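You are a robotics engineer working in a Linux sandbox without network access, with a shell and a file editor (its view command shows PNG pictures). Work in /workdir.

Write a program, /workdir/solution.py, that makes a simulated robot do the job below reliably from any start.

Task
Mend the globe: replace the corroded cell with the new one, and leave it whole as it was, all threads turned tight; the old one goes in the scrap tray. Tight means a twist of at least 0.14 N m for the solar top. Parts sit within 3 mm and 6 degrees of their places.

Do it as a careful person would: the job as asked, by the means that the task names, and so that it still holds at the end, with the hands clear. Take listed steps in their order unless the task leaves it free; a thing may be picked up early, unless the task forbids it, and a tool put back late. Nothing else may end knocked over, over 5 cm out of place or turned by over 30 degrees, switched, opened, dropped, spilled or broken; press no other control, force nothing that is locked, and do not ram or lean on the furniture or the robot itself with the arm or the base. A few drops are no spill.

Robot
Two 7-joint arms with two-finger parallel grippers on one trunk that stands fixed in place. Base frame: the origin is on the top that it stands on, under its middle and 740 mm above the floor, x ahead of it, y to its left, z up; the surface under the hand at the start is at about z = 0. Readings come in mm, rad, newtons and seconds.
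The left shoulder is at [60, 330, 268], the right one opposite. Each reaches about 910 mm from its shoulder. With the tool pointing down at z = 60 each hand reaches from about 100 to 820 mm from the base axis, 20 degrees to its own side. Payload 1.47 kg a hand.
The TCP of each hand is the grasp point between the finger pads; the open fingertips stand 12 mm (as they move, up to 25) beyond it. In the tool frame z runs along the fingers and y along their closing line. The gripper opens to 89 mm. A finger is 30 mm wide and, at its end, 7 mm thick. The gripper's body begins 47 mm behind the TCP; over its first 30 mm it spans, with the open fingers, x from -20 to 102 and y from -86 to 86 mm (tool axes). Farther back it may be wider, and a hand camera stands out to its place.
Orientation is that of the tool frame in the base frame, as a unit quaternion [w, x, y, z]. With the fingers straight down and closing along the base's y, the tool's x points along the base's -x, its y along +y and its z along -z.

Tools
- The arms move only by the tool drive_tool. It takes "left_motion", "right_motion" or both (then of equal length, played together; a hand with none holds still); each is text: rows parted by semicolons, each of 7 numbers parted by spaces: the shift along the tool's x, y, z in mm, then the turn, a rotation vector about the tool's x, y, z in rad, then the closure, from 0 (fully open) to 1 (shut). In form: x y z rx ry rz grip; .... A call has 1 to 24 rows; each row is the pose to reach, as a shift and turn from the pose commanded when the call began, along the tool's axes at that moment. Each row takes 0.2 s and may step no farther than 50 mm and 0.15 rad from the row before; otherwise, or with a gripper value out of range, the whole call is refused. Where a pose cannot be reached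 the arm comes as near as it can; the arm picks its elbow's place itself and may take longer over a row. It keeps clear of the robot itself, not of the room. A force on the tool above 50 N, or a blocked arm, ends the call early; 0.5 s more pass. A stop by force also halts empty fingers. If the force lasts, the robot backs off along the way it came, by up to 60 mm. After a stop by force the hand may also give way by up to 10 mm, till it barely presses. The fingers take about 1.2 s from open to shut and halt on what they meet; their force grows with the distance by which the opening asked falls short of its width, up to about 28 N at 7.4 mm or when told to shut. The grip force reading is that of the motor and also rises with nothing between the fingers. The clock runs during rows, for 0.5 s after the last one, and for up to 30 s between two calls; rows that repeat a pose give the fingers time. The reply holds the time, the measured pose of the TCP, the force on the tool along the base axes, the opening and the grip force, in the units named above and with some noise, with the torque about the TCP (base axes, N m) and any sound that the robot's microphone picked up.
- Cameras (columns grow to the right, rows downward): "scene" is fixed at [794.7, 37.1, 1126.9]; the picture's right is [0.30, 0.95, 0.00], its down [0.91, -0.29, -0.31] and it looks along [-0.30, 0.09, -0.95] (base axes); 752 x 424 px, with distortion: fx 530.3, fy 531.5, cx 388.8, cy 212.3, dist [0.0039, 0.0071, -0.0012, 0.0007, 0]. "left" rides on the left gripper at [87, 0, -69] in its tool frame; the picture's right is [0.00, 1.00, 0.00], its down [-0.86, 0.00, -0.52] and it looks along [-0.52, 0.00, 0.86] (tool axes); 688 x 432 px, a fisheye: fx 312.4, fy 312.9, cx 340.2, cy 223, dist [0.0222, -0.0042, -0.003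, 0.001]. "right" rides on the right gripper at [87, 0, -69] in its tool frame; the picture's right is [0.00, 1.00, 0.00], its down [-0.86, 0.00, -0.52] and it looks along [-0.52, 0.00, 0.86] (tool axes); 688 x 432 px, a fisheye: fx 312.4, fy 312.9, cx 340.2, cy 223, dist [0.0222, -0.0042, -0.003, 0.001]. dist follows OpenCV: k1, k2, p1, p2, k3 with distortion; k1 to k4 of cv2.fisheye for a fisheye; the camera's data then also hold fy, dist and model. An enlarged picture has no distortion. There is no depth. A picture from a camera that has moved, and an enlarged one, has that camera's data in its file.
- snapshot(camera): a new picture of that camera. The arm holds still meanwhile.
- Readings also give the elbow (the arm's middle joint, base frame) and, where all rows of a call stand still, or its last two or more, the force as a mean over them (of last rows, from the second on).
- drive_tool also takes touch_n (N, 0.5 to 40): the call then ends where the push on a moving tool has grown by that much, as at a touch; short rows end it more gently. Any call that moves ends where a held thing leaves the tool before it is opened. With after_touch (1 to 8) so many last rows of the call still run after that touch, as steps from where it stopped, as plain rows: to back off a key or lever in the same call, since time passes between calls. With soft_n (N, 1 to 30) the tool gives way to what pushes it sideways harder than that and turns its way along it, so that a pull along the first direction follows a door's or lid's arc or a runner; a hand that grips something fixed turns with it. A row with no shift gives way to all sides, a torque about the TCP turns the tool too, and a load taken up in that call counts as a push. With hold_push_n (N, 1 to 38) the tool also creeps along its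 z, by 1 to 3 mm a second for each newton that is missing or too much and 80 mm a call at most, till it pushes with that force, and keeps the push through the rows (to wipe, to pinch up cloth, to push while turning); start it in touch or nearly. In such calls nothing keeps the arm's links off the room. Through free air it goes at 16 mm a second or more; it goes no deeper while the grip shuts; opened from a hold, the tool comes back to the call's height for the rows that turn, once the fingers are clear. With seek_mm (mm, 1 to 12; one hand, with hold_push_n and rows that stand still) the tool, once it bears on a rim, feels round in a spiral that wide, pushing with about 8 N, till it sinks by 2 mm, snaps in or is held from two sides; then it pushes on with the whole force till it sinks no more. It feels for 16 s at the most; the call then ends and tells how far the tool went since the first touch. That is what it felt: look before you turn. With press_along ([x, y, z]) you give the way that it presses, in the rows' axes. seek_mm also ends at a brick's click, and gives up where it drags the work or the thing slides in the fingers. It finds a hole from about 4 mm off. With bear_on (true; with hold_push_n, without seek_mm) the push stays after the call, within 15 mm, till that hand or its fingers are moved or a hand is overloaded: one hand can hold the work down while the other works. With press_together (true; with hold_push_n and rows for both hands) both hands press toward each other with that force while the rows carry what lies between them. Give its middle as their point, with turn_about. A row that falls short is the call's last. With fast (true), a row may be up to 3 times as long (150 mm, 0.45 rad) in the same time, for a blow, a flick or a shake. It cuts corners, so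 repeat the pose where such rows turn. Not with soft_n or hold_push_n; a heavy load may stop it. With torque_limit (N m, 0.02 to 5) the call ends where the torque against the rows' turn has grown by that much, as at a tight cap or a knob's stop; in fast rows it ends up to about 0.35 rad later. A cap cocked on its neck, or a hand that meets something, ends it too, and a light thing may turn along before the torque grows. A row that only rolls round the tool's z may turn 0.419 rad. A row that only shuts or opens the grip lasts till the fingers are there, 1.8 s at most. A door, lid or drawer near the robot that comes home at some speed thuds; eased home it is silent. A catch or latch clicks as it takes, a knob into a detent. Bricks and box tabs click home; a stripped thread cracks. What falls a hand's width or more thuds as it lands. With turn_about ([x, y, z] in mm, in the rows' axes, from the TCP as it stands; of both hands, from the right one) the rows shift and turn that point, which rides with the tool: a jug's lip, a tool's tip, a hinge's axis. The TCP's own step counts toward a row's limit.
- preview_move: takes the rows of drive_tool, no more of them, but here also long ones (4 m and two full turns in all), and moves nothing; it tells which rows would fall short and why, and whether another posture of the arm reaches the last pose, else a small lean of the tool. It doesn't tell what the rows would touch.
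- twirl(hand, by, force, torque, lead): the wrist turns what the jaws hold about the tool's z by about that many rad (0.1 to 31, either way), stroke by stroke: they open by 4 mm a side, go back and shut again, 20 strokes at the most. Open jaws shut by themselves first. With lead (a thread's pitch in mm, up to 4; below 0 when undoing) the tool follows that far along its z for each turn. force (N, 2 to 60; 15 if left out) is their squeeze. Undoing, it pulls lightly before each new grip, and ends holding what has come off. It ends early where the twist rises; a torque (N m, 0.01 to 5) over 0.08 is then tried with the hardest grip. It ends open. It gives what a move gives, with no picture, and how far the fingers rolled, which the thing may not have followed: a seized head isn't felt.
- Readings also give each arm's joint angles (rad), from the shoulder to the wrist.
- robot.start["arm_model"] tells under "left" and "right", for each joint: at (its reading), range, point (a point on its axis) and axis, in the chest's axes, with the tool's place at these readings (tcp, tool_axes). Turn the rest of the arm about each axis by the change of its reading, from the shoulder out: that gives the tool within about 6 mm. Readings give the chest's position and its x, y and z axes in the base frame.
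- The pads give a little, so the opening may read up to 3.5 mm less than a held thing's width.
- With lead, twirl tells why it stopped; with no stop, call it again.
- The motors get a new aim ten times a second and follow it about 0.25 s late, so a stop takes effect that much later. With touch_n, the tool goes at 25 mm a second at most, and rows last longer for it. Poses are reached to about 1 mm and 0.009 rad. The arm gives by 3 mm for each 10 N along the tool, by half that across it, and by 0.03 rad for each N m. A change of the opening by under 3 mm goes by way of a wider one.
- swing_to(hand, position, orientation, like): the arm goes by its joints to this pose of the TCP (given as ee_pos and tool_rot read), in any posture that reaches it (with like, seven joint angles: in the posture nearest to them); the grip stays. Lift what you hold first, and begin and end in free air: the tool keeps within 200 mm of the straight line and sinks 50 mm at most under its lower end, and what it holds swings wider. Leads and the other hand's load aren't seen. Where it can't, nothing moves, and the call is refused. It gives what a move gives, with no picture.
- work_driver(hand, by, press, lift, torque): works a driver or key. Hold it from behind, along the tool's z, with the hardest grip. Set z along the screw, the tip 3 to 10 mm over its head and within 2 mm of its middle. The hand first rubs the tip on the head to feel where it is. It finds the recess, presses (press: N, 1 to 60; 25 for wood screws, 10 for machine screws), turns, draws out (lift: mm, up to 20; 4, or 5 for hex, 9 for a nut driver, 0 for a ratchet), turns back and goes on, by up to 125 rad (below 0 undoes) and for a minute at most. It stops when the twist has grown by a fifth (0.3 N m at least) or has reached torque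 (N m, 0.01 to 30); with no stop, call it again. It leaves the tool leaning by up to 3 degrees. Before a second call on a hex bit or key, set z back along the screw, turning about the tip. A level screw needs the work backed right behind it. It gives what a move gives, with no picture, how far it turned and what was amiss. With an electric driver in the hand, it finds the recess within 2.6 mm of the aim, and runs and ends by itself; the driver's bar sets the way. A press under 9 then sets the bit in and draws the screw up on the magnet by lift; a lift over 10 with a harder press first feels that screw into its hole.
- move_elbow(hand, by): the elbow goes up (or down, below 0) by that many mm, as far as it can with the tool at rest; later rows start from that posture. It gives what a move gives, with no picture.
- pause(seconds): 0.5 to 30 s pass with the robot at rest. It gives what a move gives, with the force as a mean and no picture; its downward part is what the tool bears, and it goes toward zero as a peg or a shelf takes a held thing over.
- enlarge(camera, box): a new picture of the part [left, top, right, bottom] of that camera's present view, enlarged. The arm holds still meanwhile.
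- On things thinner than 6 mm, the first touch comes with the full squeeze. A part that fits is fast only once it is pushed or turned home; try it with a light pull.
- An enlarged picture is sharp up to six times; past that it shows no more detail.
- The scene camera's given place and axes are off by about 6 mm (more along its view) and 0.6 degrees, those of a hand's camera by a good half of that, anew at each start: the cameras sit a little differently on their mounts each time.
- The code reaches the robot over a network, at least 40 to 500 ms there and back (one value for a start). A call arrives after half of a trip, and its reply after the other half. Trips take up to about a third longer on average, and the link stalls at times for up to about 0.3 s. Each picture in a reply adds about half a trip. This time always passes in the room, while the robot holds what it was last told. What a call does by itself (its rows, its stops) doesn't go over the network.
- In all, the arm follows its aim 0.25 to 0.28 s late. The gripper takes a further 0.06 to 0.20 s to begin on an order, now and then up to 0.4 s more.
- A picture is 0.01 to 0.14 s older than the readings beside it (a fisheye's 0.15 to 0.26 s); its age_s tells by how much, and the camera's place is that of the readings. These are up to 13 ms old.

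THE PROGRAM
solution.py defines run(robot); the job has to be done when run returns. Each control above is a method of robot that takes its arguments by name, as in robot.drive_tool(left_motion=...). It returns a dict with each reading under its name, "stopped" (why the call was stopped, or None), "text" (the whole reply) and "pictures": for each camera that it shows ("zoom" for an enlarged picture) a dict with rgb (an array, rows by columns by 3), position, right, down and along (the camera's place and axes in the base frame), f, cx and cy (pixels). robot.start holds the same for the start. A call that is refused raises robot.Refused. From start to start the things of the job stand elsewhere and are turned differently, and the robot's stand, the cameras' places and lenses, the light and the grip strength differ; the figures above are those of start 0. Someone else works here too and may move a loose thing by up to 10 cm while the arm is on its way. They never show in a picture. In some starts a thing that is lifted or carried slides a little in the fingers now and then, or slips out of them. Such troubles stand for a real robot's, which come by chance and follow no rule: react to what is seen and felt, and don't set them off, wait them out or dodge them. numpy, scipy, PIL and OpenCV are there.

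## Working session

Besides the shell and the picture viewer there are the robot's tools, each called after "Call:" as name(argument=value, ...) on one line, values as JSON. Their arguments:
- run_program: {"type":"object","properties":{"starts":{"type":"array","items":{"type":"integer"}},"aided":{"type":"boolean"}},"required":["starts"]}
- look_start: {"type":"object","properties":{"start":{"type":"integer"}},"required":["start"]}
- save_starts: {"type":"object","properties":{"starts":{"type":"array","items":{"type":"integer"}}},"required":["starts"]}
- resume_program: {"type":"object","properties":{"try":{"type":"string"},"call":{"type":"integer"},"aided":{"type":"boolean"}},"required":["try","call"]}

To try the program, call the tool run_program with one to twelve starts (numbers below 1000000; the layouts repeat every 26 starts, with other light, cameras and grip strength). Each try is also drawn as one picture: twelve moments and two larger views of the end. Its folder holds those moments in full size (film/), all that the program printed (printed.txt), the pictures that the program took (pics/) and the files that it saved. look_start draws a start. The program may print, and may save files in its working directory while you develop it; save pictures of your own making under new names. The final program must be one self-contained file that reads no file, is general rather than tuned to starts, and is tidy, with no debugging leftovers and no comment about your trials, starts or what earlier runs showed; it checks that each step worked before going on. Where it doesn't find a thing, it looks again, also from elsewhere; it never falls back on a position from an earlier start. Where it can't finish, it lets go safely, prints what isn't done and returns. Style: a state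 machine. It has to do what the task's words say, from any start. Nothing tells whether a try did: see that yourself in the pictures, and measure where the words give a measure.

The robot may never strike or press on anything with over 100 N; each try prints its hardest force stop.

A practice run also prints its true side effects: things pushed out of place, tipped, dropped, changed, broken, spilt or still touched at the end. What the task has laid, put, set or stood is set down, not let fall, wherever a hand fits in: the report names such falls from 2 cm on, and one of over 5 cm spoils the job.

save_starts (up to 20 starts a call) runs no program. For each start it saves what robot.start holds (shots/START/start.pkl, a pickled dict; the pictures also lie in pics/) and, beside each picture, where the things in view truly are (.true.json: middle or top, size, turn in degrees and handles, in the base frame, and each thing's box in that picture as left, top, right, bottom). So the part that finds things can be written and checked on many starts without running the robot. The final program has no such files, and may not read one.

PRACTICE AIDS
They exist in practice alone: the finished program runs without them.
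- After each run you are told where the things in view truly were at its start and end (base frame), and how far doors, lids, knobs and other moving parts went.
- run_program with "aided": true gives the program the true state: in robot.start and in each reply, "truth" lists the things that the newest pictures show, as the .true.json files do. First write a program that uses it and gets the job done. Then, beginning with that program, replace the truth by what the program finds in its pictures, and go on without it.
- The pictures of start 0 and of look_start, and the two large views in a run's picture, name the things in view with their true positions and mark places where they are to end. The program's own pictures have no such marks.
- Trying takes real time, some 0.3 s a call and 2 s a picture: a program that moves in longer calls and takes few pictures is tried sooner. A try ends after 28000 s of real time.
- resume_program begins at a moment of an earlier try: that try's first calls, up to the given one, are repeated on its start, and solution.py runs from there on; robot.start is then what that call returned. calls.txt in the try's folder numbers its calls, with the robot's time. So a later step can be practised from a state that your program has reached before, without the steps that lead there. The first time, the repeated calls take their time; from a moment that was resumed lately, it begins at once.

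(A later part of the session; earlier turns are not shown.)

```bash
cd /workdir && wc -l src/*.py && cat src/a_vision.py
```

```text
  382 src/a_vision.py
  361 src/b_motion.py
  705 src/c_job.py
   51 src/z_dev.py
 1499 total
"""Mend the solar globe: take out the corroded cell, put in the new one and close it tight again.

Lengths are in mm and angles in rad; places are in the robot's base frame.
"""
import math
from collections import Counter, namedtuple
from contextlib import suppress
from functools import cached_property
from itertools import product

import cv2
import numpy as np
from scipy.optimize import least_squares
from scipy.spatial.transform import Rotation

UP = np.array([0.0, 0.0, 1.0])

# A round part of the globe. seat: the height of its lower end when it is in place;
# hold: how far above that end the hand takes it; closure: the grip that passes over it.
Part = namedtuple("Part", "name colour radius length seat hold closure")
TOP = Part("solar top", "blue", 29.0, 44.0, 134.0, 28.0, 0.0)
CAP = Part("contact cap", "red", 17.0, 26.0, 144.0, 27.0, 0.3)
OLD_CELL = Part("corroded cell", "brown", 9.0, 50.0, 114.0, 57.0, 0.5)
NEW_CELL = Part("new cell", "green", 9.0, 50.0, 114.0, 57.0, 0.5)

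# An oblong thing that lies on the table.
Box = namedtuple("Box", "name colour length width height floor")
TRAY = Box("scrap tray", "yellow", 140.0, 110.0, 28.0, 4.0)
BOARD = Box("cell board", "wood", 100.0, 100.0, 8.0, 8.0)

PANEL_SIDE = 36.0
GLOBE_RADIUS = 71.6
GLOBE_MIDDLE = 72.0
NECK_HEIGHT = 144.0

# The leaflet is a tent. Its front face leans back from its foot to its ridge and shows round
# pictures, each given as (across, up the face, radius, brightness).
LEAFLET_HALF_WIDTH = 210.0
LEAFLET_DEPTH = 192.0
LEAFLET_RIDGE = np.array([134.0, 265.0])
LEAFLET_PICTURES = ((-130, 200, 38, 0.2), (0, 195, 33, 0.55), (135, 214, 15, 0.2), (135, 160, 28, 0.5),
                    (-135, 53, 28, 0.55), (-2, 72, 42, 0.2), (133, 73, 50, 0.2))

# Hue from and to in degrees, and least saturation, once the table is made a neutral grey.
COLOURS = {"red": (-14, 11, 0.38), "brown": (9, 33, 0.3), "wood": (25, 37, 0.33), "yellow": (36, 55, 0.62),
           "green": (90, 170, 0.3), "blue": (213, 248, 0.26), "floor": (-10, 38, 0.3)}


class Trouble(Exception):
    """A step did not come out as it should."""


class Astray(Trouble):
    """The globe or the scrap tray is not where it was seen."""


# ---------------------------------------------------------------------------- geometry

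def norm(vectors):
    return np.linalg.norm(vectors, axis=-1)


def wrap(angle):
    return (angle + math.pi) % (2 * math.pi) - math.pi


def level(angle):
    """The level unit vector with this bearing."""
    return np.stack([np.cos(angle), np.sin(angle), np.zeros_like(angle)], axis=-1)


def bearing(vector):
    return math.atan2(vector[1], vector[0])


def at_height(point, height):
    return np.array([point[0], point[1], height], float)


def turned(vector):
    return Rotation.from_rotvec(vector).as_matrix()


def in_frame(points, pose):
    """The points' coordinates along and across a thing whose pose is (x, y, yaw)."""
    offset = points - at_height(pose, 0)
    return offset @ level(pose[2]), offset @ level(pose[2] + math.pi / 2)


COMPASS = level(np.linspace(0, 2 * math.pi, 72, endpoint=False))


def rings(foot, axis, profile):
    """Points of circles round an axis, one circle for each (radius, distance from the foot)."""
    across = np.cross(axis, UP if abs(axis[2]) < 0.7 else [1.0, 0.0, 0.0])
    across /= norm(across)
    circle = COMPASS[:, :2] @ np.array([across, np.cross(axis, across)])
    return np.concatenate([foot + radius * circle + distance * axis for radius, distance in profile])


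def oblong(middle, yaw, length, width):
    """Points round a level rectangle."""
    steps = np.array([(a, b) for a, b in product((-0.5, 0, 0.5), repeat=2) if a or b])
    return middle + (steps * [length, width]) @ level(np.array([yaw, yaw + math.pi / 2]))


def body(part, foot, axis, hidden=0.0):
    """Points that span a part, but for a hidden length at its foot."""
    chamfer = 2.0 if part is CAP else 0.5
    return rings(foot, axis, [(part.radius, hidden), (part.radius, part.length - chamfer),
                              (part.radius - chamfer, part.length)])


def globe_rim(view, axis, swell=1.0):
    """Points of the circle that bounds the globe's ball in a view."""
    middle = at_height(axis, GLOBE_MIDDLE)
    sight = view.origin - middle
    back = GLOBE_RADIUS ** 2 / max(norm(sight), 1.1 * GLOBE_RADIUS)
    return rings(middle, sight / norm(sight), [(swell * math.sqrt(GLOBE_RADIUS ** 2 - back ** 2), back)])


# ---------------------------------------------------------------------------- pictures

def despeckled(layer):
    """A picture's layer without small bright spots, such as the petals on the globe."""
    return cv2.morphologyEx(layer, cv2.MORPH_OPEN, cv2.getStructuringElement(cv2.MORPH_ELLIPSE, (13, 13)))


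class View:
    """A picture with its camera's geometry. The mount is the camera's error in place and aim."""

    def __init__(self, picture, mount=np.zeros(6)):
        self.picture = picture
        self.focal = np.array([picture["f"], picture.get("fy", picture["f"])])
        self.middle = np.array([picture["cx"], picture["cy"]])
        self.fisheye = picture.get("model") == "fisheye"
        self.distortion = np.r_[picture.get("dist", []), np.zeros(5)]
        self.remount(mount)

    def remount(self, mount):
        axes = np.array([self.picture[axis] for axis in ("right", "down", "along")], float)
        self.origin = self.picture["position"] + mount[:3] @ axes
        self.axes = turned(mount[3:]) @ axes

    def distort(self, flat):
        k = self.distortion
        square = (flat ** 2).sum(axis=-1, keepdims=True)
        if self.fisheye:
            return flat * (1 + square * (k[0] + square * (k[1] + square * (k[2] + square * k[3]))))
        skew = np.array([k[3], k[2]])
        radial = 1 + square * (k[0] + square * (k[1] + square * k[4]))
        return flat * (radial + 2 * (flat @ skew)[..., None]) + square * skew

    def project(self, points):
        local = (points - self.origin) @ self.axes.T
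        aside, depth = norm(local[..., :2]) + 1e-9, local[..., 2]
        scale = np.arctan2(aside, depth) / aside if self.fisheye else 1 / np.maximum(depth, 1.0)
        return self.distort(local[..., :2] * scale[..., None]) * self.focal + self.middle

    def rays(self, pixels):
        seen = (np.asarray(pixels, float) - self.middle) / self.focal
        flat = seen.copy()
        for _ in range(8):
            flat += seen - self.distort(flat)
        aside = norm(flat)[..., None] + 1e-9
        angle = aside if self.fisheye else np.arctan(aside)
        return np.concatenate([flat / aside * np.sin(angle), np.cos(angle)], axis=-1) @ self.axes

    def on_plane(self, pixels, height):
        rays = self.rays(pixels)
        return self.origin + rays * (height - self.origin[2]) / np.minimum(rays[..., 2:], -1e-3)

    def scale(self, point):
        """Pixels to the mm at a point."""
        depth = norm(point - self.origin) if self.fisheye else (point - self.origin) @ self.axes[2]
        return self.focal[0] / max(depth, 1.0)

    @cached_property
    def image(self):
        """The picture, balanced so that the table's grey is (1, 1, 1)."""
        image = cv2.GaussianBlur(self.picture["rgb"].astype(np.float32), (0, 0), 0.7)
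        pixels = image[::4, ::4].reshape(-1, 3)
        greys = pixels[(pixels.min(axis=1) > 0.62 * pixels.max(axis=1)) & (pixels.max(axis=1) > 45)]
        return image / (np.median(greys, axis=0) if len(greys) else np.float32(120))

    @cached_property
    def hsv(self):
        return cv2.split(cv2.cvtColor(self.image, cv2.COLOR_RGB2HSV))

    @cached_property
    def paleness(self):
        """About 1 on the table and on white paper, and low on anything dark or strongly coloured."""
        return self.image.min(axis=2)

    @cached_property
    def silhouette(self):
        return despeckled(self.paleness)

    @cached_property
    def lit(self):
        """Where the lens shows anything."""
        rows, columns = np.indices(self.picture["rgb"].shape[:2])
        aside = np.hypot(columns - self.middle[0], rows - self.middle[1])
        return aside < (1.06 * self.focal[0] if self.fisheye else np.inf)

    def mask(self, colour):
        hue, saturation, value = self.hsv
        if colour == "black":
            return (value < 0.36) & self.lit
        first, last, least = COLOURS[colour]
        return ((hue - first) % 360 <= last - first) & (saturation > least) & (saturation * value > 0.07)

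    def sample(self, layer, points):
        """A layer's values where these points show, and NaN for points outside the picture."""
        pixels = np.rint(np.clip(self.project(points), -1, layer.shape[::-1])).astype(int) + 1
        padded = np.pad(np.where(self.lit, layer, np.nan), 1, constant_values=np.nan)
        return padded[pixels[..., 1], pixels[..., 0]]

    def patches(self, colour):
        """The convex outlines of the patches of a colour that stand out from their surroundings."""
        mask, square = self.mask(colour).astype(np.uint8), np.ones((5, 5), np.uint8)
        hue, saturation, value = self.hsv
        if colour == "black":
            mask = cv2.morphologyEx(mask, cv2.MORPH_OPEN, square)
            strength = mask.astype(np.float32)
        else:
            strength = saturation * value * np.cos(np.radians(hue - sum(COLOURS[colour][:2]) / 2))
            mask = cv2.morphologyEx(mask, cv2.MORPH_CLOSE, square)
        strong = strength > 0.5 * cv2.dilate(strength * mask, square)
        backdrop = self.mask("floor") if colour in ("red", "brown", "wood") else mask
        _, labels, stats, _ = cv2.connectedComponentsWithStats(mask)
        outlines = []
        for label in np.flatnonzero(stats[1:, cv2.CC_STAT_AREA] >= 15) + 1:
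            left, top, width, height, _ = stats[label]
            corner = np.maximum([left - 6, top - 6], 0)
            window = np.s_[corner[1]:top + height + 6, corner[0]:left + width + 6]
            patch = (labels[window] == label).astype(np.uint8)
            halo = cv2.dilate(patch, square, iterations=3) > cv2.dilate(patch, square)
            core = strong[window] & (strength[window] > 0.28 * np.median(strength[window][patch > 0]))
            core = cv2.dilate(patch, square[:3, :3]) & core
            if core.sum() > 8 and halo.any() and backdrop[window][halo].mean() < 0.62:
                outlines.append(cv2.convexHull(cv2.findNonZero(core))[:, 0] + corner * 1.0)
        return outlines


# ---------------------------------------------------------------------------- fitting shapes

# An outline is kept as its extents: how far it reaches in the picture in each of these directions.
SPOKES = COMPASS[:, :2]


def extents(pixels):
    return (pixels @ SPOKES.T).max(axis=0)


def centre_of(outline):
    return (outline.min(axis=0) + outline.max(axis=0)) / 2


def outline_yaw(view, outline, height):
    """The bearing of the long side of an outline, taken as lying at this height."""
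    _, sides, angle = cv2.minAreaRect(view.on_plane(outline, height)[:, :2].astype(np.float32))
    return math.radians(angle if sides[0] > sides[1] else angle + 90)


def trace(view, points, reach):
    """The extents of a dark shape, from edges within reach pixels of these points' outline.

    They are NaN where no such edge shows.
    """
    pixels = view.project(points)
    tips = pixels[np.argmax(pixels @ SPOKES.T, axis=0)]
    steps = np.arange(-reach - 3, reach + 3.1, 0.5)
    lines = (tips[:, None] + steps[:, None] * SPOKES[:, None]).astype(np.float32)
    shades = cv2.remap(view.silhouette, lines[..., 0], lines[..., 1], cv2.INTER_LINEAR)
    seen = np.full(len(SPOKES), np.nan)
    for spoke, shade in enumerate(shades):
        inside, outside = shade[:-12], shade[12:]
        at = np.argmax(np.minimum(outside, 0.8) - 2 * inside + shade[8:-4] - shade[4:-8])
        if outside[at] > 0.35 and inside[at] < 0.62 * outside[at]:
            rising = np.maximum.accumulate(shade[at:at + 13])
            seen[spoke] = np.interp((inside[at] + outside[at]) / 2, rising, steps[at:at + 13])
    return seen + extents(pixels)


def outline_gaps(sightings, shape, parameters):
    """By how many pixels a shape reaches beyond the extents seen, in each (view, extents) pair."""
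    gaps = np.concatenate([extents(view.project(shape(view, parameters))) - seen for view, seen in sightings])
    return gaps[np.isfinite(gaps)]


def fit_outline(sightings, shape, guess, slack, noise=1.0):
    """Fit a convex shape to sightings; return its parameters and the median misfit in pixels.

    shape(view, parameters) gives points that span it; slack is how far each parameter may stray.
    """
    guess = np.array(guess, float)

    def residuals(parameters):
        gaps = outline_gaps(sightings, shape, parameters) / noise
        return np.r_[0.4 * np.arcsinh(gaps), (parameters - guess) / slack]

    best = least_squares(residuals, guess, x_scale=slack, max_nfev=40, ftol=1e-4).x
    return best, np.median(np.abs(outline_gaps(sightings, shape, best)))


def fit_dark(views, shape, guess, slack, reaches=(24, 10, 4), screen=None):
    """Fit a dark shape to the edges near it; return its parameters, the misfit and the sightings.

    screen(parameters) gives the points of something that may hide a stretch of its outline.
    """
    best = np.array(guess, float)
    for reach in reaches:
        sightings = [(view, trace(view, shape(view, best), reach)) for view in views]
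        for view, seen in sightings if screen else []:
            seen[extents(view.project(screen(best))) > extents(view.project(shape(view, best))) - 2] = np.nan
        if min(np.isfinite(seen).sum() for _, seen in sightings) < 15:
            return best, np.inf, sightings
        best, misfit = fit_outline(sightings, shape, best, slack, reach / 4)
    return best, misfit, sightings


def fit_globe(view, axis, doubt):
    """The globe's axis, the misfit and the sighting in a view from near by.

    The doubt is by how many mm the camera may be nearer or farther than it is said to be.
    """
    def shape(_, p):
        return globe_rim(view, p, 1 + p[2] / 250)

    def top(p):
        return body(TOP, at_height(p, TOP.seat), UP)

    best, misfit, (sighting,) = fit_dark([view], shape, [*axis[:2], 0], [40, 40, doubt], (40, 20, 9, 4), top)
    return at_height(best, 0), misfit, sighting


def fit_mount(sightings, axis):
    """The error of a hand camera's mount that makes all its sightings of the globe agree."""
    def shape(view, parameters):
        view.remount(parameters[2:])
        return globe_rim(view, parameters)

    slack = [20, 20, 3, 3, 6, 0.008, 0.008, 0.008]
    return fit_outline(sightings, shape, np.r_[axis[:2], np.zeros(6)], slack, 0.5)[0][2:]


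def leaflet_match(views, poses, across, up):
    """How well each leaflet pose (x, y of the middle of its foot, yaw) explains the views."""
    across, up = (grid.ravel() for grid in np.meshgrid(across, up))
    pattern = np.ones(len(up))
    for x, y, radius, brightness in LEAFLET_PICTURES:
        pattern[np.hypot(across - x, up - y) < radius] = brightness
    pattern = (pattern - pattern.mean()) / pattern.std()
    back, rise = np.outer(LEAFLET_RIDGE / norm(LEAFLET_RIDGE), up)[..., None]
    foot, along, behind = poses * [1, 1, 0], level(poses[:, 2]), level(poses[:, 2] + math.pi / 2)
    points = foot[:, None] + across[:, None] * along[:, None] + back * behind[:, None] + rise * UP
    facing = LEAFLET_RIDGE[0] * UP - LEAFLET_RIDGE[1] * behind
    match = np.zeros(len(poses))
    for view in views:
        front = ((view.origin - foot) * facing).sum(axis=1) > 0.15 * norm(view.origin - foot) * norm(facing)
        front &= np.isfinite(view.sample(view.paleness, points[:, len(up) // 2]))
        shade = np.nan_to_num(np.minimum(view.sample(view.paleness, points[front]), 1.0), nan=0.8)
        match[front] += np.maximum((shade @ pattern) / len(up) / (shade.std(axis=1) + 0.05), 0) ** 3
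    return match


def find_leaflet(views):
    """The leaflet's pose, or None if it isn't seen."""
    places = list(product(range(-200, 1100, 28), range(-800, 800, 28)))
    coarse = np.arange(-200, 201, 33.3), (70, 200)
    fine = np.arange(-190, 191, 20), np.arange(20, 260, 25)
    leads = []
    for yaw in np.arange(0, 2 * math.pi, 0.2):
        poses = np.c_[places, np.full(len(places), yaw)]
        leads += list(poses[np.argsort(leaflet_match(views, poses, *coarse))[-4:]])
    poses, steps = np.array(leads), np.array(list(product((-1, 0, 1), repeat=3))) * [14, 14, 0.1]
    for keep, size in ((24, 1), (6, 1), (3, 0.5), (2, 0.3), (1, 0.2)):
        poses = poses[np.argsort(leaflet_match(views, poses, *fine))[-keep:]]
        poses = (poses[:, None] + size * steps).reshape(-1, 3)
    match = leaflet_match(views, poses, *fine)
    return poses[np.argmax(match)] if match.max() > 0.12 else None
```

```bash
cd /workdir && cat src/b_motion.py
```

```text
# ---------------------------------------------------------------------------- the hands

# Where a hand is, seen from its shoulder. twist: the bearing of its camera side against the
# arm's own; pitch: how far its fingers are tipped from straight down towards the camera side.
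Posture = namedtuple("Posture", "radius azimuth height twist pitch")

SHOULDER_HEIGHT = 268.0
UPPER_ARM, FOREARM = 298.0, 351.0
WRIST_BACK, WRIST_ASIDE = 247.0, 76.0
STRETCH = 625.0
TWIST_LIMIT = 2.2
TWISTS = np.linspace(-TWIST_LIMIT, TWIST_LIMIT, 37)
SIDEWAYS = (-1.5, -1.2, 1.2, 1.5)  # twists at which the hand can be laid nearly level with the wrist bent
GIVE = np.array([0.15, 0.15, 0.3])


def tool_axes(heading, pitch):
    forward = level(heading)
    return np.column_stack([forward, np.cross(forward, UP), -UP]) @ turned([0, pitch, 0])


def wrist_offset(posture):
    """How far the wrist lies nearer the shoulder than the TCP, and how far above it."""
    return (WRIST_ASIDE + WRIST_BACK * math.sin(posture.pitch) * math.cos(posture.twist),
            WRIST_BACK * math.cos(posture.pitch))


def reach(posture):
    """The largest radius that the arm reaches at this posture's height."""
    nearer, above = wrist_offset(posture)
    return nearer + math.sqrt(max(STRETCH ** 2 - (posture.height + above - SHOULDER_HEIGHT) ** 2, 0))


def ceiling(posture):
    """The largest height that the arm reaches at this posture's radius."""
    nearer, above = wrist_offset(posture)
    return SHOULDER_HEIGHT - above + math.sqrt(max(STRETCH ** 2 - (posture.radius - nearer) ** 2, 0))


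def between(start, end):
    """Postures from start to end, both included, a row of motion apart."""
    change = Posture(*np.subtract(end, start))
    shift = math.hypot(change.radius, max(start.radius, end.radius) * change.azimuth, change.height)
    turn = math.hypot(change.azimuth + change.twist, change.pitch)
    return [Posture(*step) for step in np.linspace(start, end, 2 + int(max(shift / 40, turn / 0.13)))]


class Link:
    """The robot with its latest readings, and the parts that have fallen."""

    def __init__(self, robot):
        self.robot = robot
        self.readings = dict(robot.start)
        self.fallen = set()

    def call(self, tool, **arguments):
        try:
            reply = getattr(self.robot, tool)(**arguments)
        except self.robot.Refused as refusal:
            raise Trouble(f"{tool} was refused: {refusal}") from refusal
        self.readings.update(reply)
        return reply

    def look(self, camera, mount=np.zeros(6)):
        return View(self.call("snapshot", camera=camera)["pictures"][camera], mount)


class Hand:
    """One arm with its gripper and camera."""

    def __init__(self, link, name):
        self.link, self.name = link, name
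        self.side = 1 if name == "right" else -1
        self.base = at_height(link.readings["arm_model"][name]["point"][0], 0)
        self.rest = Posture(280, -0.35 * self.side, 380, self.side, 0)
        self.closure = 0.0
        self.mount = np.zeros(6)
        self.calibrated = False
        self.load, self.hang = None, 0.0

    def reading(self, name):
        return np.array(self.link.readings[f"{self.name}_{name}"], float)

    @property
    def position(self):
        return self.reading("ee_pos")

    @property
    def axes(self):
        return Rotation.from_quat(np.roll(self.reading("tool_rot"), -1)).as_matrix()

    @property
    def posture(self):
        axes = self.axes
        heading = bearing(axes[:, 1]) + math.pi / 2
        roll = -self.side * self.reading("joint angles")[6]
        twist = roll + wrap(heading - bearing(self.position - self.base) - roll)
        return self.posture_at(self.position, twist, math.atan2(axes[:, 2] @ level(heading), -axes[2, 2]))

    def posture_at(self, point, twist, pitch=0.0):
        offset = point - self.base
        return Posture(norm(offset[:2]), bearing(offset), point[2], twist, pitch)

    def pose_of(self, posture):
        return (self.base + posture.radius * level(posture.azimuth) + posture.height * UP,
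                tool_axes(posture.azimuth + posture.twist, posture.pitch))

    def holds(self, part):
        return -5 < self.reading("grip_width") - 2 * part.radius < 3

    def look(self):
        """A view from the hand, once it has come to rest."""
        self.link.call("pause", seconds=0.5)
        return self.link.look(self.name, self.mount)

    def drive(self, rows, **options):
        """Play rows of shift and turn with the present closure."""
        motion = ";".join(" ".join(f"{value:.4f}" for value in (*row, self.closure)) for row in rows)
        reply = self.link.call("drive_tool", **{f"{self.name}_motion": motion}, **options)
        if self.load and not self.holds(self.load):
            part, self.load = self.load, None
            self.link.fallen.add(part)
            raise Trouble(f"the {part.name} slipped out of the hand")
        return reply

    def follow(self, postures):
        """Move through free air by way of these postures."""
        poses = [self.pose_of(posture) for posture in postures]
        while poses:
            position, axes = self.position, self.axes
            rows = []
            for point, aim in poses[:24]:
                row = np.r_[(point - position) @ axes, Rotation.from_matrix(axes.T @ aim).as_rotvec()]
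                if rows and (norm(row[3:]) > 2.9 or norm(row[3:] - rows[-1][3:]) > 0.148):
                    break
                rows.append(row)
            if self.drive(rows)["stopped"] or norm(self.position - poses[len(rows) - 1][0]) > 8:
                raise Trouble(f"the {self.name} arm did not get where it was sent")
            poses = poses[len(rows) - 1:] if len(rows) < len(poses) else []

    def move(self, posture):
        self.follow(between(self.posture, posture)[1:] + [posture])

    def settle(self, point, twist=None, pitch=0.0):
        """Bring the TCP exactly to a point near by."""
        posture = self.posture_at(point, self.posture.twist if twist is None else twist, pitch)
        for _ in range(4):
            self.move(posture)
            if norm(self.position - point) < 0.5:
                break

    def shift(self, by, step=20.0, **options):
        """Move in a straight line; return the reply to the last call."""
        count = max(1, math.ceil(norm(by) / step))
        stride = np.r_[by @ self.axes / count, np.zeros(3)]
        for done in range(0, count, 24):
            reply = self.drive([stride * (row + 1) for row in range(min(24, count - done))], **options)
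            if reply["stopped"]:
                break
        return reply

    def lower(self, depth, force, step=3.0):
        """Go down by at most this depth; tell whether something was met."""
        return bool(self.shift(-depth * UP, step, touch_n=force)["stopped"])

    def roll(self, angle, step, **options):
        """Turn about the tool's axis, clockwise from above for a positive angle; tell if it was stopped."""
        count = math.ceil(abs(angle) / step)
        rows = [[0, 0, 0, 0, 0, angle * (row + 1) / count] for row in range(count)]
        return bool(self.drive(rows, **options)["stopped"])

    def grip(self, closure):
        self.closure = closure
        self.drive([np.zeros(6)])

    def release(self, closure):
        self.load = None
        self.grip(closure)

    def force(self):
        """The mean force on the resting tool."""
        self.drive([np.zeros(6)] * 3)
        return self.reading("force")

    def torque(self):
        """The mean torque about the vertical with which a thread resists being tightened."""
        samples = [self.reading("torque")[2]]
        for _ in range(3):
            self.link.call("pause", seconds=0.5)
            samples.append(self.reading("torque")[2])
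        return np.mean(samples)

    def ease(self):
        """Give way to whatever presses on the tool."""
        self.shift(self.force() * GIVE)

    def raise_elbow(self):
        aside = (self.reading("elbow") - self.base) @ level(self.posture.azimuth + math.pi / 2)
        if abs(aside) > 130:
            self.link.call("move_elbow", hand=self.name, by=150)

    def outline(self, posture, opening):
        """Points round the gripper, its camera and the forearm."""
        half = opening / 2 + 8
        wide = max(half + 34, 65)
        points = [*product((-15, 15), (-half, half), (24, 0)),
                  *product((-18, 18), (-half - 15, half + 15), (-22,)),
                  *product((-20, 20), (-wide, -30, 0, 30, wide), (-47, -77)),
                  *product((60, 102), (-22, 22), (-47, -100))]
        points += [(48 * x, 52 * y, z) for (x, y, _), z in product(COMPASS[::6], (-110, -170, -230, -290))]
        position, axes = self.pose_of(posture)
        shoulder = self.base + SHOULDER_HEIGHT * UP
        wrist = position - WRIST_BACK * axes[:, 2] - WRIST_ASIDE * level(posture.azimuth)
        span = norm(wrist - shoulder)
        bend = math.acos(np.clip((UPPER_ARM ** 2 + span ** 2 - FOREARM ** 2) / (2 * UPPER_ARM * span), -1, 1))
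        slope = math.asin((wrist - shoulder)[2] / span) + bend
        elbow = shoulder + UPPER_ARM * (math.cos(slope) * level(bearing(wrist - shoulder)) + math.sin(slope) * UP)
        aside = 50 * level(posture.azimuth + math.pi / 2)
        forearm = np.linspace(wrist, elbow, 7)[:5, None] + [aside, -aside, -60 * UP]
        return np.concatenate([position + np.array(points) @ axes.T, forearm.reshape(-1, 3)])


# ---------------------------------------------------------------------------- the bench

# How a loose part lies: its middle, and the direction in which its upper end points.
Lie = namedtuple("Lie", "middle axis")


def column_gap(points, foot, radius, height):
    return np.maximum(norm(points[..., :2] - foot[:2]) - radius, points[..., 2] - height)


class Bench:
    """What is known of the things on the table, and how to keep clear of them."""

    def __init__(self, hands):
        self.hands = hands
        self.globe = None
        self.leaflet = None
        self.boxes = {}
        self.parts = {}
        self.views = []
        self.spots = []

    def leaflet_gap(self, points):
        if self.leaflet is None:
            return np.full(points.shape[:-1], np.inf)
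        across, back = in_frame(points, self.leaflet)
        run, rise = LEAFLET_RIDGE
        front = (points[..., 2] * run - back * rise) / math.hypot(run, rise)
        rear = (points[..., 2] * (LEAFLET_DEPTH - run) + (back - LEAFLET_DEPTH) * rise) / rise
        return np.max([np.abs(across) - LEAFLET_HALF_WIDTH, front, rear, points[..., 2] - rise], axis=0)

    def globe_gap(self, points):
        if self.globe is None:
            return np.full(points.shape[:-1], np.inf)
        return np.min([norm(points - at_height(self.globe, GLOBE_MIDDLE)) - GLOBE_RADIUS,
                       column_gap(points, self.globe, 55, 20),
                       column_gap(points, self.globe, TOP.radius, TOP.seat + TOP.length)], axis=0)

    def robot_gap(self, points):
        """The distance from the mast, its foot and the arms' bases."""
        return np.min([column_gap(points, np.zeros(2), 52, 110), column_gap(points, np.array([-25, 0]), 30, np.inf),
                       *(column_gap(points, hand.base, 65, 330) for hand in self.hands)], axis=0)

    def gap(self, points, ignore=None):
        """Each point's distance from the nearest thing but the one to ignore."""
        gaps = [self.leaflet_gap(points) - 10, self.robot_gap(points)]
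        if ignore != "globe":
            gaps.append(self.globe_gap(points))
        for box, pose in self.boxes.items():
            along, across = np.abs(in_frame(points, pose))
            gaps.append(np.max([along - box.length / 2, across - box.width / 2, points[..., 2] - box.height], axis=0))
            if box is BOARD:
                gaps.append(column_gap(points, pose, 18, 24))
        for part, lie in self.parts.items():
            if part is not ignore:
                wide, high = (part.radius, part.length / 2) if lie.axis[2] else (part.radius + 15, part.radius)
                gaps.append(column_gap(points, lie.middle, wide, lie.middle[2] + high))
        return np.min(gaps, axis=0)

    def room(self, hand, postures, opening, ignore=None):
        """The least distance between the arm, in any of these postures, and the things."""
        return self.gap(np.array([hand.outline(posture, opening) for posture in postures]), ignore).min()

    def hidden(self, view, point):
        """Whether the leaflet or the globe stands between the camera and a point on the table."""
        sight = np.linspace(view.origin, point, 80)
        sight = sight[sight[:, 2] > 45]
        return (self.leaflet_gap(sight) < 4).any() or (self.globe_gap(sight) < 2).any()

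    def strain(self, hand, point):
        """By how many mm a point lies outside the space in which a hand works well."""
        posture = hand.posture_at(point, 0)
        other, = (other for other in self.hands if other is not hand)
        inward = hand.side * posture.azimuth
        behind = max(0, inward - (1.35 if posture.radius > 250 else 2.1), -inward - 1.5)
        return (max(0, posture.radius - reach(posture)) + max(0, 185 - posture.radius) + 400 * behind
                + max(0, 310 - norm((point - other.base)[:2])))

    def within_reach(self, place):
        return min(self.strain(hand, at_height(place, 60)) for hand in self.hands) < 50

    def best_twist(self, hand, point, opening, ignore=None, pitch=0.0, twists=TWISTS):
        """The twist that leaves the hand most room on its way down to a point."""
        present = hand.posture.twist
        options = []
        for twist in twists:
            way = [hand.posture_at(point + rise * UP, twist, pitch) for rise in (0, 25, 50, 80)]
            each = self.gap(np.array([hand.outline(posture, opening) for posture in way]), ignore).min(axis=0)
            comfort = min(each.min(), 40) + 0.2 * min(np.sort(each)[:12].mean(), 60)
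            options.append((comfort - abs(twist - present) - abs(twist), twist))
        return max(options)[1]

    def route(self, hand, goal):
        """Postures that take a hand up, across and down to a goal, well clear of the things."""
        start, opening = hand.posture, float(hand.reading("grip_width"))
        hang = (hand.hang + 20) * UP if hand.load else 24 * UP
        options = []
        for height, radius in product((130, 190, 250, 300, 350, 410), (None, 235, 420)):
            height = max(height, start.height, goal.height)
            corners = [start._replace(height=height), goal._replace(height=height)]
            if radius:
                corners[1:1] = [corner._replace(radius=radius) for corner in corners]
            across = [step for leg in zip(corners, corners[1:]) for step in between(*leg)]
            across = [step._replace(height=min(height, max(ceiling(step), min(start.height, goal.height))))
                      for step in across]
            lowest = np.array([hand.pose_of(step)[0] - hang for step in across])
            room = min(self.room(hand, across, opening), self.gap(lowest).min() - 20, lowest[:, 2].min() - 40)
            way = [start, *across, goal]
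            way = [step for leg in zip(way, way[1:]) for step in between(*leg)[1:]]
            options.append((min(room, 45) - 0.5 * len(way), way))
        return max(options)[1]

    def free_spot(self, hands, pitch=0.0):
        """A bare place on the table that these hands reach at this pitch, away from everything else."""
        xs, ys = np.arange(-100, 900, 10.0), np.arange(-700, 700, 10.0)
        places = np.stack([*np.meshgrid(xs, ys), np.zeros((len(ys), len(xs)))], axis=-1)
        grey = np.any([view.sample((view.paleness > 0.5) & (view.hsv[1] < 0.25), places) > 0
                       for view in self.views], axis=0)
        floor = np.any([view.sample(view.mask("floor"), places) > 0 for view in self.views], axis=0)
        spoilt = cv2.morphologyEx((floor | ~grey).astype(np.uint8), cv2.MORPH_OPEN, np.ones((3, 3), np.uint8))
        bare = 10 * cv2.distanceTransform(1 - spoilt, cv2.DIST_L2, 5)
        score = np.minimum(np.minimum(bare, self.gap(places + 15 * UP)), 130) - 5 * np.maximum(70 - bare, 0)
        score += 0.5 * np.minimum(self.globe_gap(places + 70 * UP), 130) - 0.1 * norm(places - self.globe)
        for hand in hands:
            other, = (other for other in self.hands if other is not hand)
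            radius = norm(places - hand.base)
            score -= np.maximum(radius - 560, 0) + np.maximum(290 - radius, 0) + np.maximum(170 - places[..., 0], 0)
            score -= np.maximum(400 - norm(places - other.base), 0)
            if pitch:
                azimuth = np.arctan2(*(places - hand.base).T[1::-1]).T
                backs = [math.cos(pitch) * UP - math.sin(pitch) * level(azimuth + twist) for twist in SIDEWAYS]
                lanes = [[self.gap(places + 28 * UP + far * back) for far in (60, 120, 180, 250)] for back in backs]
                score -= 2 * np.maximum(90 - np.min(lanes, axis=1).max(axis=0), 0) + np.maximum(380 - radius, 0)
        for spot in self.spots[-2:]:
            score -= np.maximum(50 - norm(places - spot), 0)
        self.spots.append(places.reshape(-1, 3)[np.argmax(score)])
        return self.spots[-1]
```

```bash
cd /workdir && sed -n 1,400p src/c_job.py
```

```text
# ---------------------------------------------------------------------------- finding things

def find_globe(bench, views):
    """Roughly where the globe stands: a dark, warm-coloured ball on the pale table. None if it isn't seen."""
    places = np.array(list(product(range(-100, 900, 8), range(-700, 700, 8), [GLOBE_MIDDLE])), float)
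    places = places[(bench.leaflet_gap(places) > 50) & (bench.robot_gap(places) > 50)]
    score = np.zeros(len(places))
    for view in views:
        hue, saturation, value = cv2.split(cv2.cvtColor(cv2.blur(view.image, (5, 5)), cv2.COLOR_RGB2HSV))
        dark = despeckled(value) < 0.6
        warm = (hue > 15) & (hue < 70) & (saturation > 0.2)
        sight = view.origin - places
        sight /= norm(sight)[:, None]
        across = np.cross(sight, [1.0, 0.0, 0.0])
        across /= norm(across)[:, None]
        circle = SPOKES[::4] @ np.stack([across, np.cross(sight, across)], axis=1)

        def share(layer, radius):
            return (view.sample(layer, places[:, None] + radius * circle) > 0).mean(axis=1)

        ball = share(dark, 62) * share(dark, 40) * np.minimum(2 * share(warm, 62), 1)
        score += (ball * share(~dark, 90) * np.minimum(2 * share(view.paleness > 0.6, 90), 1)) ** 2
    near = norm(places - places[np.argmax(score)]) < 30
    return at_height(np.average(places[near], axis=0, weights=score[near] ** 4), 0) if score.max() > 0.3 else None


def find_box(bench, box, views):
    """The pose (x, y, yaw) of the tray or the board, or None."""
    def shape(_, pose):
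        return np.concatenate([oblong(at_height(pose, height), pose[2], box.length - inset, box.width - inset)
                               for height, inset in ((0, 6), (box.height, 2))])

    options = []
    for view in views:
        pieces = []
        for outline in view.patches(box.colour):
            place = view.on_plane(centre_of(outline), box.height / 2)
            area = cv2.contourArea(outline.astype(np.float32)) / view.scale(place) ** 2
            if 0.06 < area / (box.length * box.width) < 1.8 and norm(place) < 1100 and not bench.hidden(view, place):
                pieces.append((place, outline))
        for place, _ in pieces:
            outline = np.concatenate([piece for near, piece in pieces if norm(near - place) < 0.8 * box.width])
            guess = [*place[:2], outline_yaw(view, outline, box.height)]
            pose, misfit = fit_outline([(view, extents(outline))], shape, guess, [50, 50, 1], 3)
            options.append(((misfit + 1) / view.scale(place), *pose))
    return np.array(min(options)[1:]) if options and min(options)[0] < 12 else None


def spot_part(bench, part, view):
    """Patches that could be a part lying loose on the table, each with its place."""
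    table = (view.paleness > 0.4) & (view.hsv[1] < 0.25) | view.mask("yellow") | view.mask("wood") & (view.hsv[2] > 1)
    kinds = [(part.colour, 2 * part.radius, min(part.length / 2, 20))]
    if part is TOP:
        kinds = [(TOP.colour, PANEL_SIDE, TOP.length), ("black", TOP.length, TOP.length / 2)]
    found = []
    for colour, width, height in kinds:
        for outline in view.patches(colour):
            place = view.on_plane(centre_of(outline), height)
            narrow, long = sorted(np.add(cv2.minAreaRect(outline.astype(np.float32))[1], 1) / view.scale(place))
            if (0.45 * width < narrow < 1.7 * width and 0.75 * width < long < 1.45 * math.hypot(width, part.length)
                    and bench.within_reach(place) and bench.robot_gap(place) > 10 and not bench.hidden(view, place)
                    and (view.sample(table, at_height(place, 0) + (part.radius + 30) * COMPASS) > 0).mean() > 0.4):
                found.append((place, outline))
    return found


def fit_lie(part, outlines, place, tolerance):
    """How a loose part lies, from its outlines in two views; None if they differ by over so many pixels."""
    views = [view for view, _ in outlines]
    options = []
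    for yaw in (None, 0.0, 0.8, 1.6, 2.4):
        def axis(p):
            return UP if yaw is None else level(p[3])

        def shape(_, p):
            return body(part, p[:3] - part.length / 2 * axis(p), axis(p))

        rest = part.length / 2 if yaw is None else part.radius
        guess, slack = [*place[:2], rest + 1, yaw or 0], [20, 20, 4, 1]
        if part is TOP:
            pose, misfit, _ = fit_dark(views, shape, guess, slack)
        else:
            pose, misfit = fit_outline([(view, extents(outline)) for view, outline in outlines], shape, guess, slack)
        if misfit < tolerance and -11 < pose[2] - rest < 16:
            floor = BOARD.floor if pose[2] - rest > 5.5 else 0
            options.append((misfit, Lie(at_height(pose, rest + floor), axis(pose))))
            if yaw is None and misfit < 1:
                break
    return min(options, key=lambda option: option[0])[1] if options else None


def patch_at(view, colour, expected, within):
    """The largest patch of a colour that has about the place and size of these points, or None."""
    pixels = view.project(expected)
    near = [outline for outline in view.patches(colour)
            if norm(centre_of(outline) - centre_of(pixels)) < within * view.scale(expected.mean(axis=0))
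            and 0.7 * np.ptp(pixels, axis=0).min() < np.ptp(outline, axis=0).max() < 1.5 * np.ptp(pixels, axis=0).max()]
    return max(near, key=lambda outline: np.ptp(outline, axis=0).prod(), default=None)


def shows_panel(view, middle, normal):
    """Whether the solar panel shows at this place, in its own blue or mirroring the light."""
    hue, saturation, value = view.hsv
    panel = ((hue > 180) & (hue < 260) & (saturation > 0.15) & (value > 0.22)) | (value > 0.9)
    return (view.sample(panel, rings(middle, normal, [(8, 0), (14, 0)])) > 0).mean() > 0.5


def shows_underside(part, view, lie):
    """Whether the end to which a part's axis points is its lower one: hollow, or plain green on the new cell."""
    end = lie.middle + part.length / 2 * lie.axis
    inner, rim = rings(end, lie.axis, [(2, 0), (4.5, 0)]), rings(end, lie.axis, [(part.radius - 4, 0)])
    if part is CAP:
        return np.nanmedian(view.sample(view.hsv[2], inner)) < 0.72 * np.nanmedian(view.sample(view.hsv[2], rim))
    if part is TOP:
        return not shows_panel(view, end, lie.axis)
    return (view.sample(view.mask(part.colour), inner) > 0).mean() > 0.8


def fit_crown(view, axis):
    """The cap or cell that shows on the globe's neck, and whether it is in its seat; else None, False."""
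    for part in (CAP, NEW_CELL, OLD_CELL):
        def shape(_, foot):
            return body(part, foot, UP, np.clip(NECK_HEIGHT - 3 - foot[2], 0, 40))

        seat = at_height(axis, part.seat)
        outline = patch_at(view, part.colour, shape(view, seat), 18)
        if outline is not None:
            foot, _ = fit_outline([(view, extents(outline))], shape, seat, [0.6, 0.6, 2])
            return part, abs(foot[2] - part.seat) < 6
    return None, False


def fit_held(hand, part, view):
    """Where the foot of the part in a hand is, from the TCP; as gripped, if the view doesn't tell."""
    position, axes = hand.position, hand.axes

    def shape(_, p):
        foot = position + axes @ [p[0], 0, p[1]]
        return oblong(foot + TOP.length * UP, p[2], PANEL_SIDE, PANEL_SIDE) if part is TOP else body(part, foot, UP)

    pose = [0, part.hold, 0]
    outline = patch_at(view, part.colour, shape(view, pose), 22)
    if outline is not None:
        yaw = outline_yaw(view, outline, position[2] + part.length - part.hold)
        fitted, misfit = fit_outline([(view, extents(outline))], shape, [0, part.hold, yaw], [0.5, 4, 1], 2)
        if misfit < 2 and abs(fitted[0]) < 10 and -8 < fitted[1] - part.hold < 25:
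            pose = fitted
    return axes @ [pose[0], 0, pose[1]]


# ---------------------------------------------------------------------------- the job

VIEWING_HEIGHT = 250.0
THREAD_START = 138.5
FREE_TURN = 7.0
TIGHT = 0.22
TIP_PITCH = -0.47
TRIES = 6


class Job:
    """The state machine. Each state does one step and names the next; inspect looks at the
    globe after every step, whether it worked or not, and decides how to go on."""

    def __init__(self, robot):
        self.link = Link(robot)
        self.hands = [Hand(self.link, name) for name in ("left", "right")]
        self.bench = Bench(self.hands)
        self.hand = None
        self.crown = TOP
        self.scrapped = self.clicked = self.tight = False

    def run(self):
        state, visits = "survey", Counter()
        while state != "done":
            visits[state] += state != "inspect"
            if visits[state] > TRIES or self.hand and self.hand.load:
                self.give_up()
                return
            try:
                state = getattr(self, state)()
            except Trouble as trouble:
                print(f"{state}: {trouble}")
                self.recover()
                state = "survey" if state in ("survey", "inspect") or isinstance(trouble, Astray) else "inspect"
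        print("The globe is mended: new cell in, cap clicked home, top tight, old cell in the tray.")

    # ------------------------------------------------------------------------ states

    def survey(self):
        bench = self.bench
        first = not bench.views
        bench.views = [View(picture) for picture in self.link.robot.start["pictures"].values() if first]
        for hand in self.hands:
            self.park(hand)
        bench.views += [self.link.look("scene")] + [hand.look() for hand in self.hands]
        if bench.leaflet is None:
            bench.leaflet = find_leaflet(bench.views)
        for views in self.further_views():
            bench.views += views
            globe = find_globe(bench, bench.views)
            if globe is not None:
                bench.globe = globe
                poses = {box: find_box(bench, box, bench.views) for box in (TRAY, BOARD)}
                bench.boxes = {box: pose for box, pose in poses.items() if pose is not None}
                if TRAY in bench.boxes and (first or views):
                    self.note_part(NEW_CELL, bench.views)
                    return "inspect"
        raise Astray("the globe or the scrap tray is nowhere to be seen")

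    def inspect(self):
        bench = self.bench
        self.take_hand(self.at_neck(), None if self.hand else at_height(bench.boxes[TRAY], 100))
        view = self.view_globe()
        covered = self.crown is TOP
        self.crown, seated = fit_crown(view, bench.globe)
        if self.crown is None and TOP not in bench.parts:
            if covered or shows_panel(view, at_height(bench.globe, TOP.seat + TOP.length), UP):
                self.crown = TOP
                return "finish" if self.tight else "take_off_top"
        self.tight = False
        for part in self.link.fallen - {self.crown, *bench.parts}:
            if not self.clicked or part is TOP:
                self.note_part(part, [view, self.link.look("scene")])
        if self.crown is CAP:
            return "put_on_top" if self.clicked and seated else "pull_off_cap"
        self.clicked = False
        if self.crown is OLD_CELL or not self.scrapped:
            return "scrap_old_cell"
        return "press_on_cap" if seated else "put_in_new_cell"

    def take_off_top(self):
        hand = self.hand
        low, high = self.twist_range()
        self.take_from_globe(TOP, low)
        for stroke in range(8):
            hand.roll(-0.4, 0.05, hold_push_n=5)
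            while hand.posture.twist < high - 0.1:
                hand.roll(max(hand.posture.twist - high, -2.8), 0.3, hold_push_n=4)
            if (stroke + 1) * (high - low) > 11 and self.comes_free(TOP):
                self.set_aside()
                return "inspect"
            self.regrip_top(low)
        raise Trouble("the solar top does not come off")

    def pull_off_cap(self):
        self.clicked = False
        self.take_from_globe(CAP)
        self.hand.shift(10 * UP, 1)
        if self.hand.force()[2] < -4:
            self.hand.shift(-10 * UP, 1)
            raise Trouble("the contact cap does not come off")
        self.lift(CAP)
        self.set_aside()
        return "inspect"

    def scrap_old_cell(self):
        over_tray = at_height(self.bench.boxes[TRAY], 100)
        if self.crown is OLD_CELL:
            self.take_hand(self.at_neck(), over_tray)
            self.view_globe()
            self.take_from_globe(OLD_CELL)
            self.lift(OLD_CELL)
            self.pass_on_unless_reaching(over_tray)
        else:
            self.fetch(OLD_CELL, over_tray)
        self.set_down(self.view_tray())
        self.scrapped = any(self.in_tray(place) for place, _ in spot_part(self.bench, OLD_CELL, self.hand.look()))
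        return "inspect"

    def put_in_new_cell(self):
        if self.crown is NEW_CELL:
            self.take_from_globe(NEW_CELL)
            self.lift(NEW_CELL)
        else:
            self.fetch(NEW_CELL, self.at_neck())
        self.insert(NEW_CELL.seat, snag=NECK_HEIGHT)
        self.let_go(NEW_CELL)
        return "inspect"

    def press_on_cap(self):
        self.fetch(CAP, self.at_neck())
        self.insert(CAP.seat + 1, snag=NEW_CELL.seat + NEW_CELL.length)
        for force in (18, 26):
            self.clicked = self.clicked or "snap" in self.hand.shift(-14 * UP, 1, touch_n=force)["text"]
            if self.clicked:
                break
        self.let_go(CAP)
        return "inspect"

    def put_on_top(self):
        self.fetch(TOP, self.at_neck())
        self.insert(THREAD_START, snag=NECK_HEIGHT, twist=self.twist_range()[1])
        self.hand.load, self.crown = None, TOP
        self.tight = self.screw_down()
        self.let_go(TOP)
        return "inspect"

    def finish(self):
        self.park(self.hand)
        return "done"

    # ------------------------------------------------------------------------ when things go wrong

    def recover(self):
        """Leave the hand empty and clear of the things, setting down what it carries."""
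        hand = self.hand
        for _ in range(3 if hand else 0):
            try:
                hand.ease()
                if hand.load and (self.bench.globe_gap(hand.position) > 30 or self.comes_free(hand.load)):
                    self.set_aside()
                else:
                    hand.release(min(hand.closure, max(0.0, 0.7 - hand.reading("grip_width") / 89)))
                    hand.shift(np.clip(min(ceiling(hand.posture), 280) - hand.position[2], 0, 60) * UP)
                return
            except Trouble as trouble:
                print(f"while clearing the hand: {trouble}")

    def give_up(self):
        hand = self.hand
        with suppress(Trouble):
            if hand and hand.load:
                hand.lower(hand.position[2], 3)
                self.let_go(hand.load)
        steps = {"the corroded cell is not in the scrap tray": self.scrapped,
                 "the new cell is not in place under its cap": self.clicked,
                 "the solar top is not screwed tight": self.tight}
        print("Not finished: " + "; ".join([step for step, done in steps.items() if not done]
                                           or ["the solar top is not seen to sit right"]))

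    # ------------------------------------------------------------------------ getting about

    def at_neck(self):
        return at_height(self.bench.globe, VIEWING_HEIGHT)

    def travel(self, goal, hand=None):
        hand = hand or self.hand
        hand.follow(self.bench.route(hand, goal) + [goal])
        hand.raise_elbow()

    def vantage(self, point, twist):
        """The posture at a point, drawn in as far as the arm's reach demands."""
        posture = self.hand.posture_at(point, twist)
        return posture._replace(radius=np.clip(posture.radius, 190, reach(posture)))

    def park(self, hand):
        if norm(hand.position - hand.pose_of(hand.rest)[0]) > 20:
            self.travel(hand.rest, hand)

    def take_hand(self, first, then=None):
        """Go on with the hand that best reaches a point, and if it can another one, too."""
        def cost(hand):
            points = [first] if then is None else [first, then]
            far = max(norm((point - hand.base)[:2]) for point in points)
            strains = [self.bench.strain(hand, point) for point in points]
            return 3 * strains[0] + sum(strains) + 0.1 * max(far - 450, 0) + 25 * (hand is not self.hand)

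        if self.hand is None or not self.hand.load:
            self.hand = min(self.hands, key=cost)
        for other in self.hands:
            if other is not self.hand:
                self.park(other)
        if not self.hand.calibrated and self.bench.strain(self.hand, self.at_neck()) < 20:
            self.calibrate()

    def pass_on_unless_reaching(self, point):
        """If the hand can't bring its load to a point, leave the load for the other one."""
        if self.bench.strain(self.hand, point) > 20:
            part = self.hand.load
            self.set_down(self.bench.free_spot(self.hands))
            raise Trouble(f"the {part.name} is left for the other hand")

    # ------------------------------------------------------------------------ looking

    def further_views(self):
        """Lists of new views: at first none, then from one place over the table after another."""
        yield []
        for (radius, azimuth, twist), hand in product(((430, 0.7, 0), (480, 0.1, 0), (260, 1.2, -1.2)), self.hands):
            for other in self.hands:
                if other is not hand:
                    self.park(other)
            hand.release(0)
            self.travel(Posture(radius, hand.side * azimuth, 370, hand.side * twist, 0), hand)
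            yield [hand.look(), self.link.look("scene")]

    def locate_globe(self, view):
        """Measure the globe's axis anew in a view from near by, and return the sighting."""
        bench, doubt = self.bench, 0.3 if self.hand.calibrated else 5
        axis, misfit, sighting = fit_globe(view, bench.globe, doubt)
        if misfit > 1.5:
            elsewhere = find_globe(bench, [view])
            if elsewhere is not None:
                axis, misfit, sighting = fit_globe(view, elsewhere, doubt)
        if misfit > 2.5:
            raise Astray("the globe is not where it was")
        bench.globe = axis
        return sighting
```

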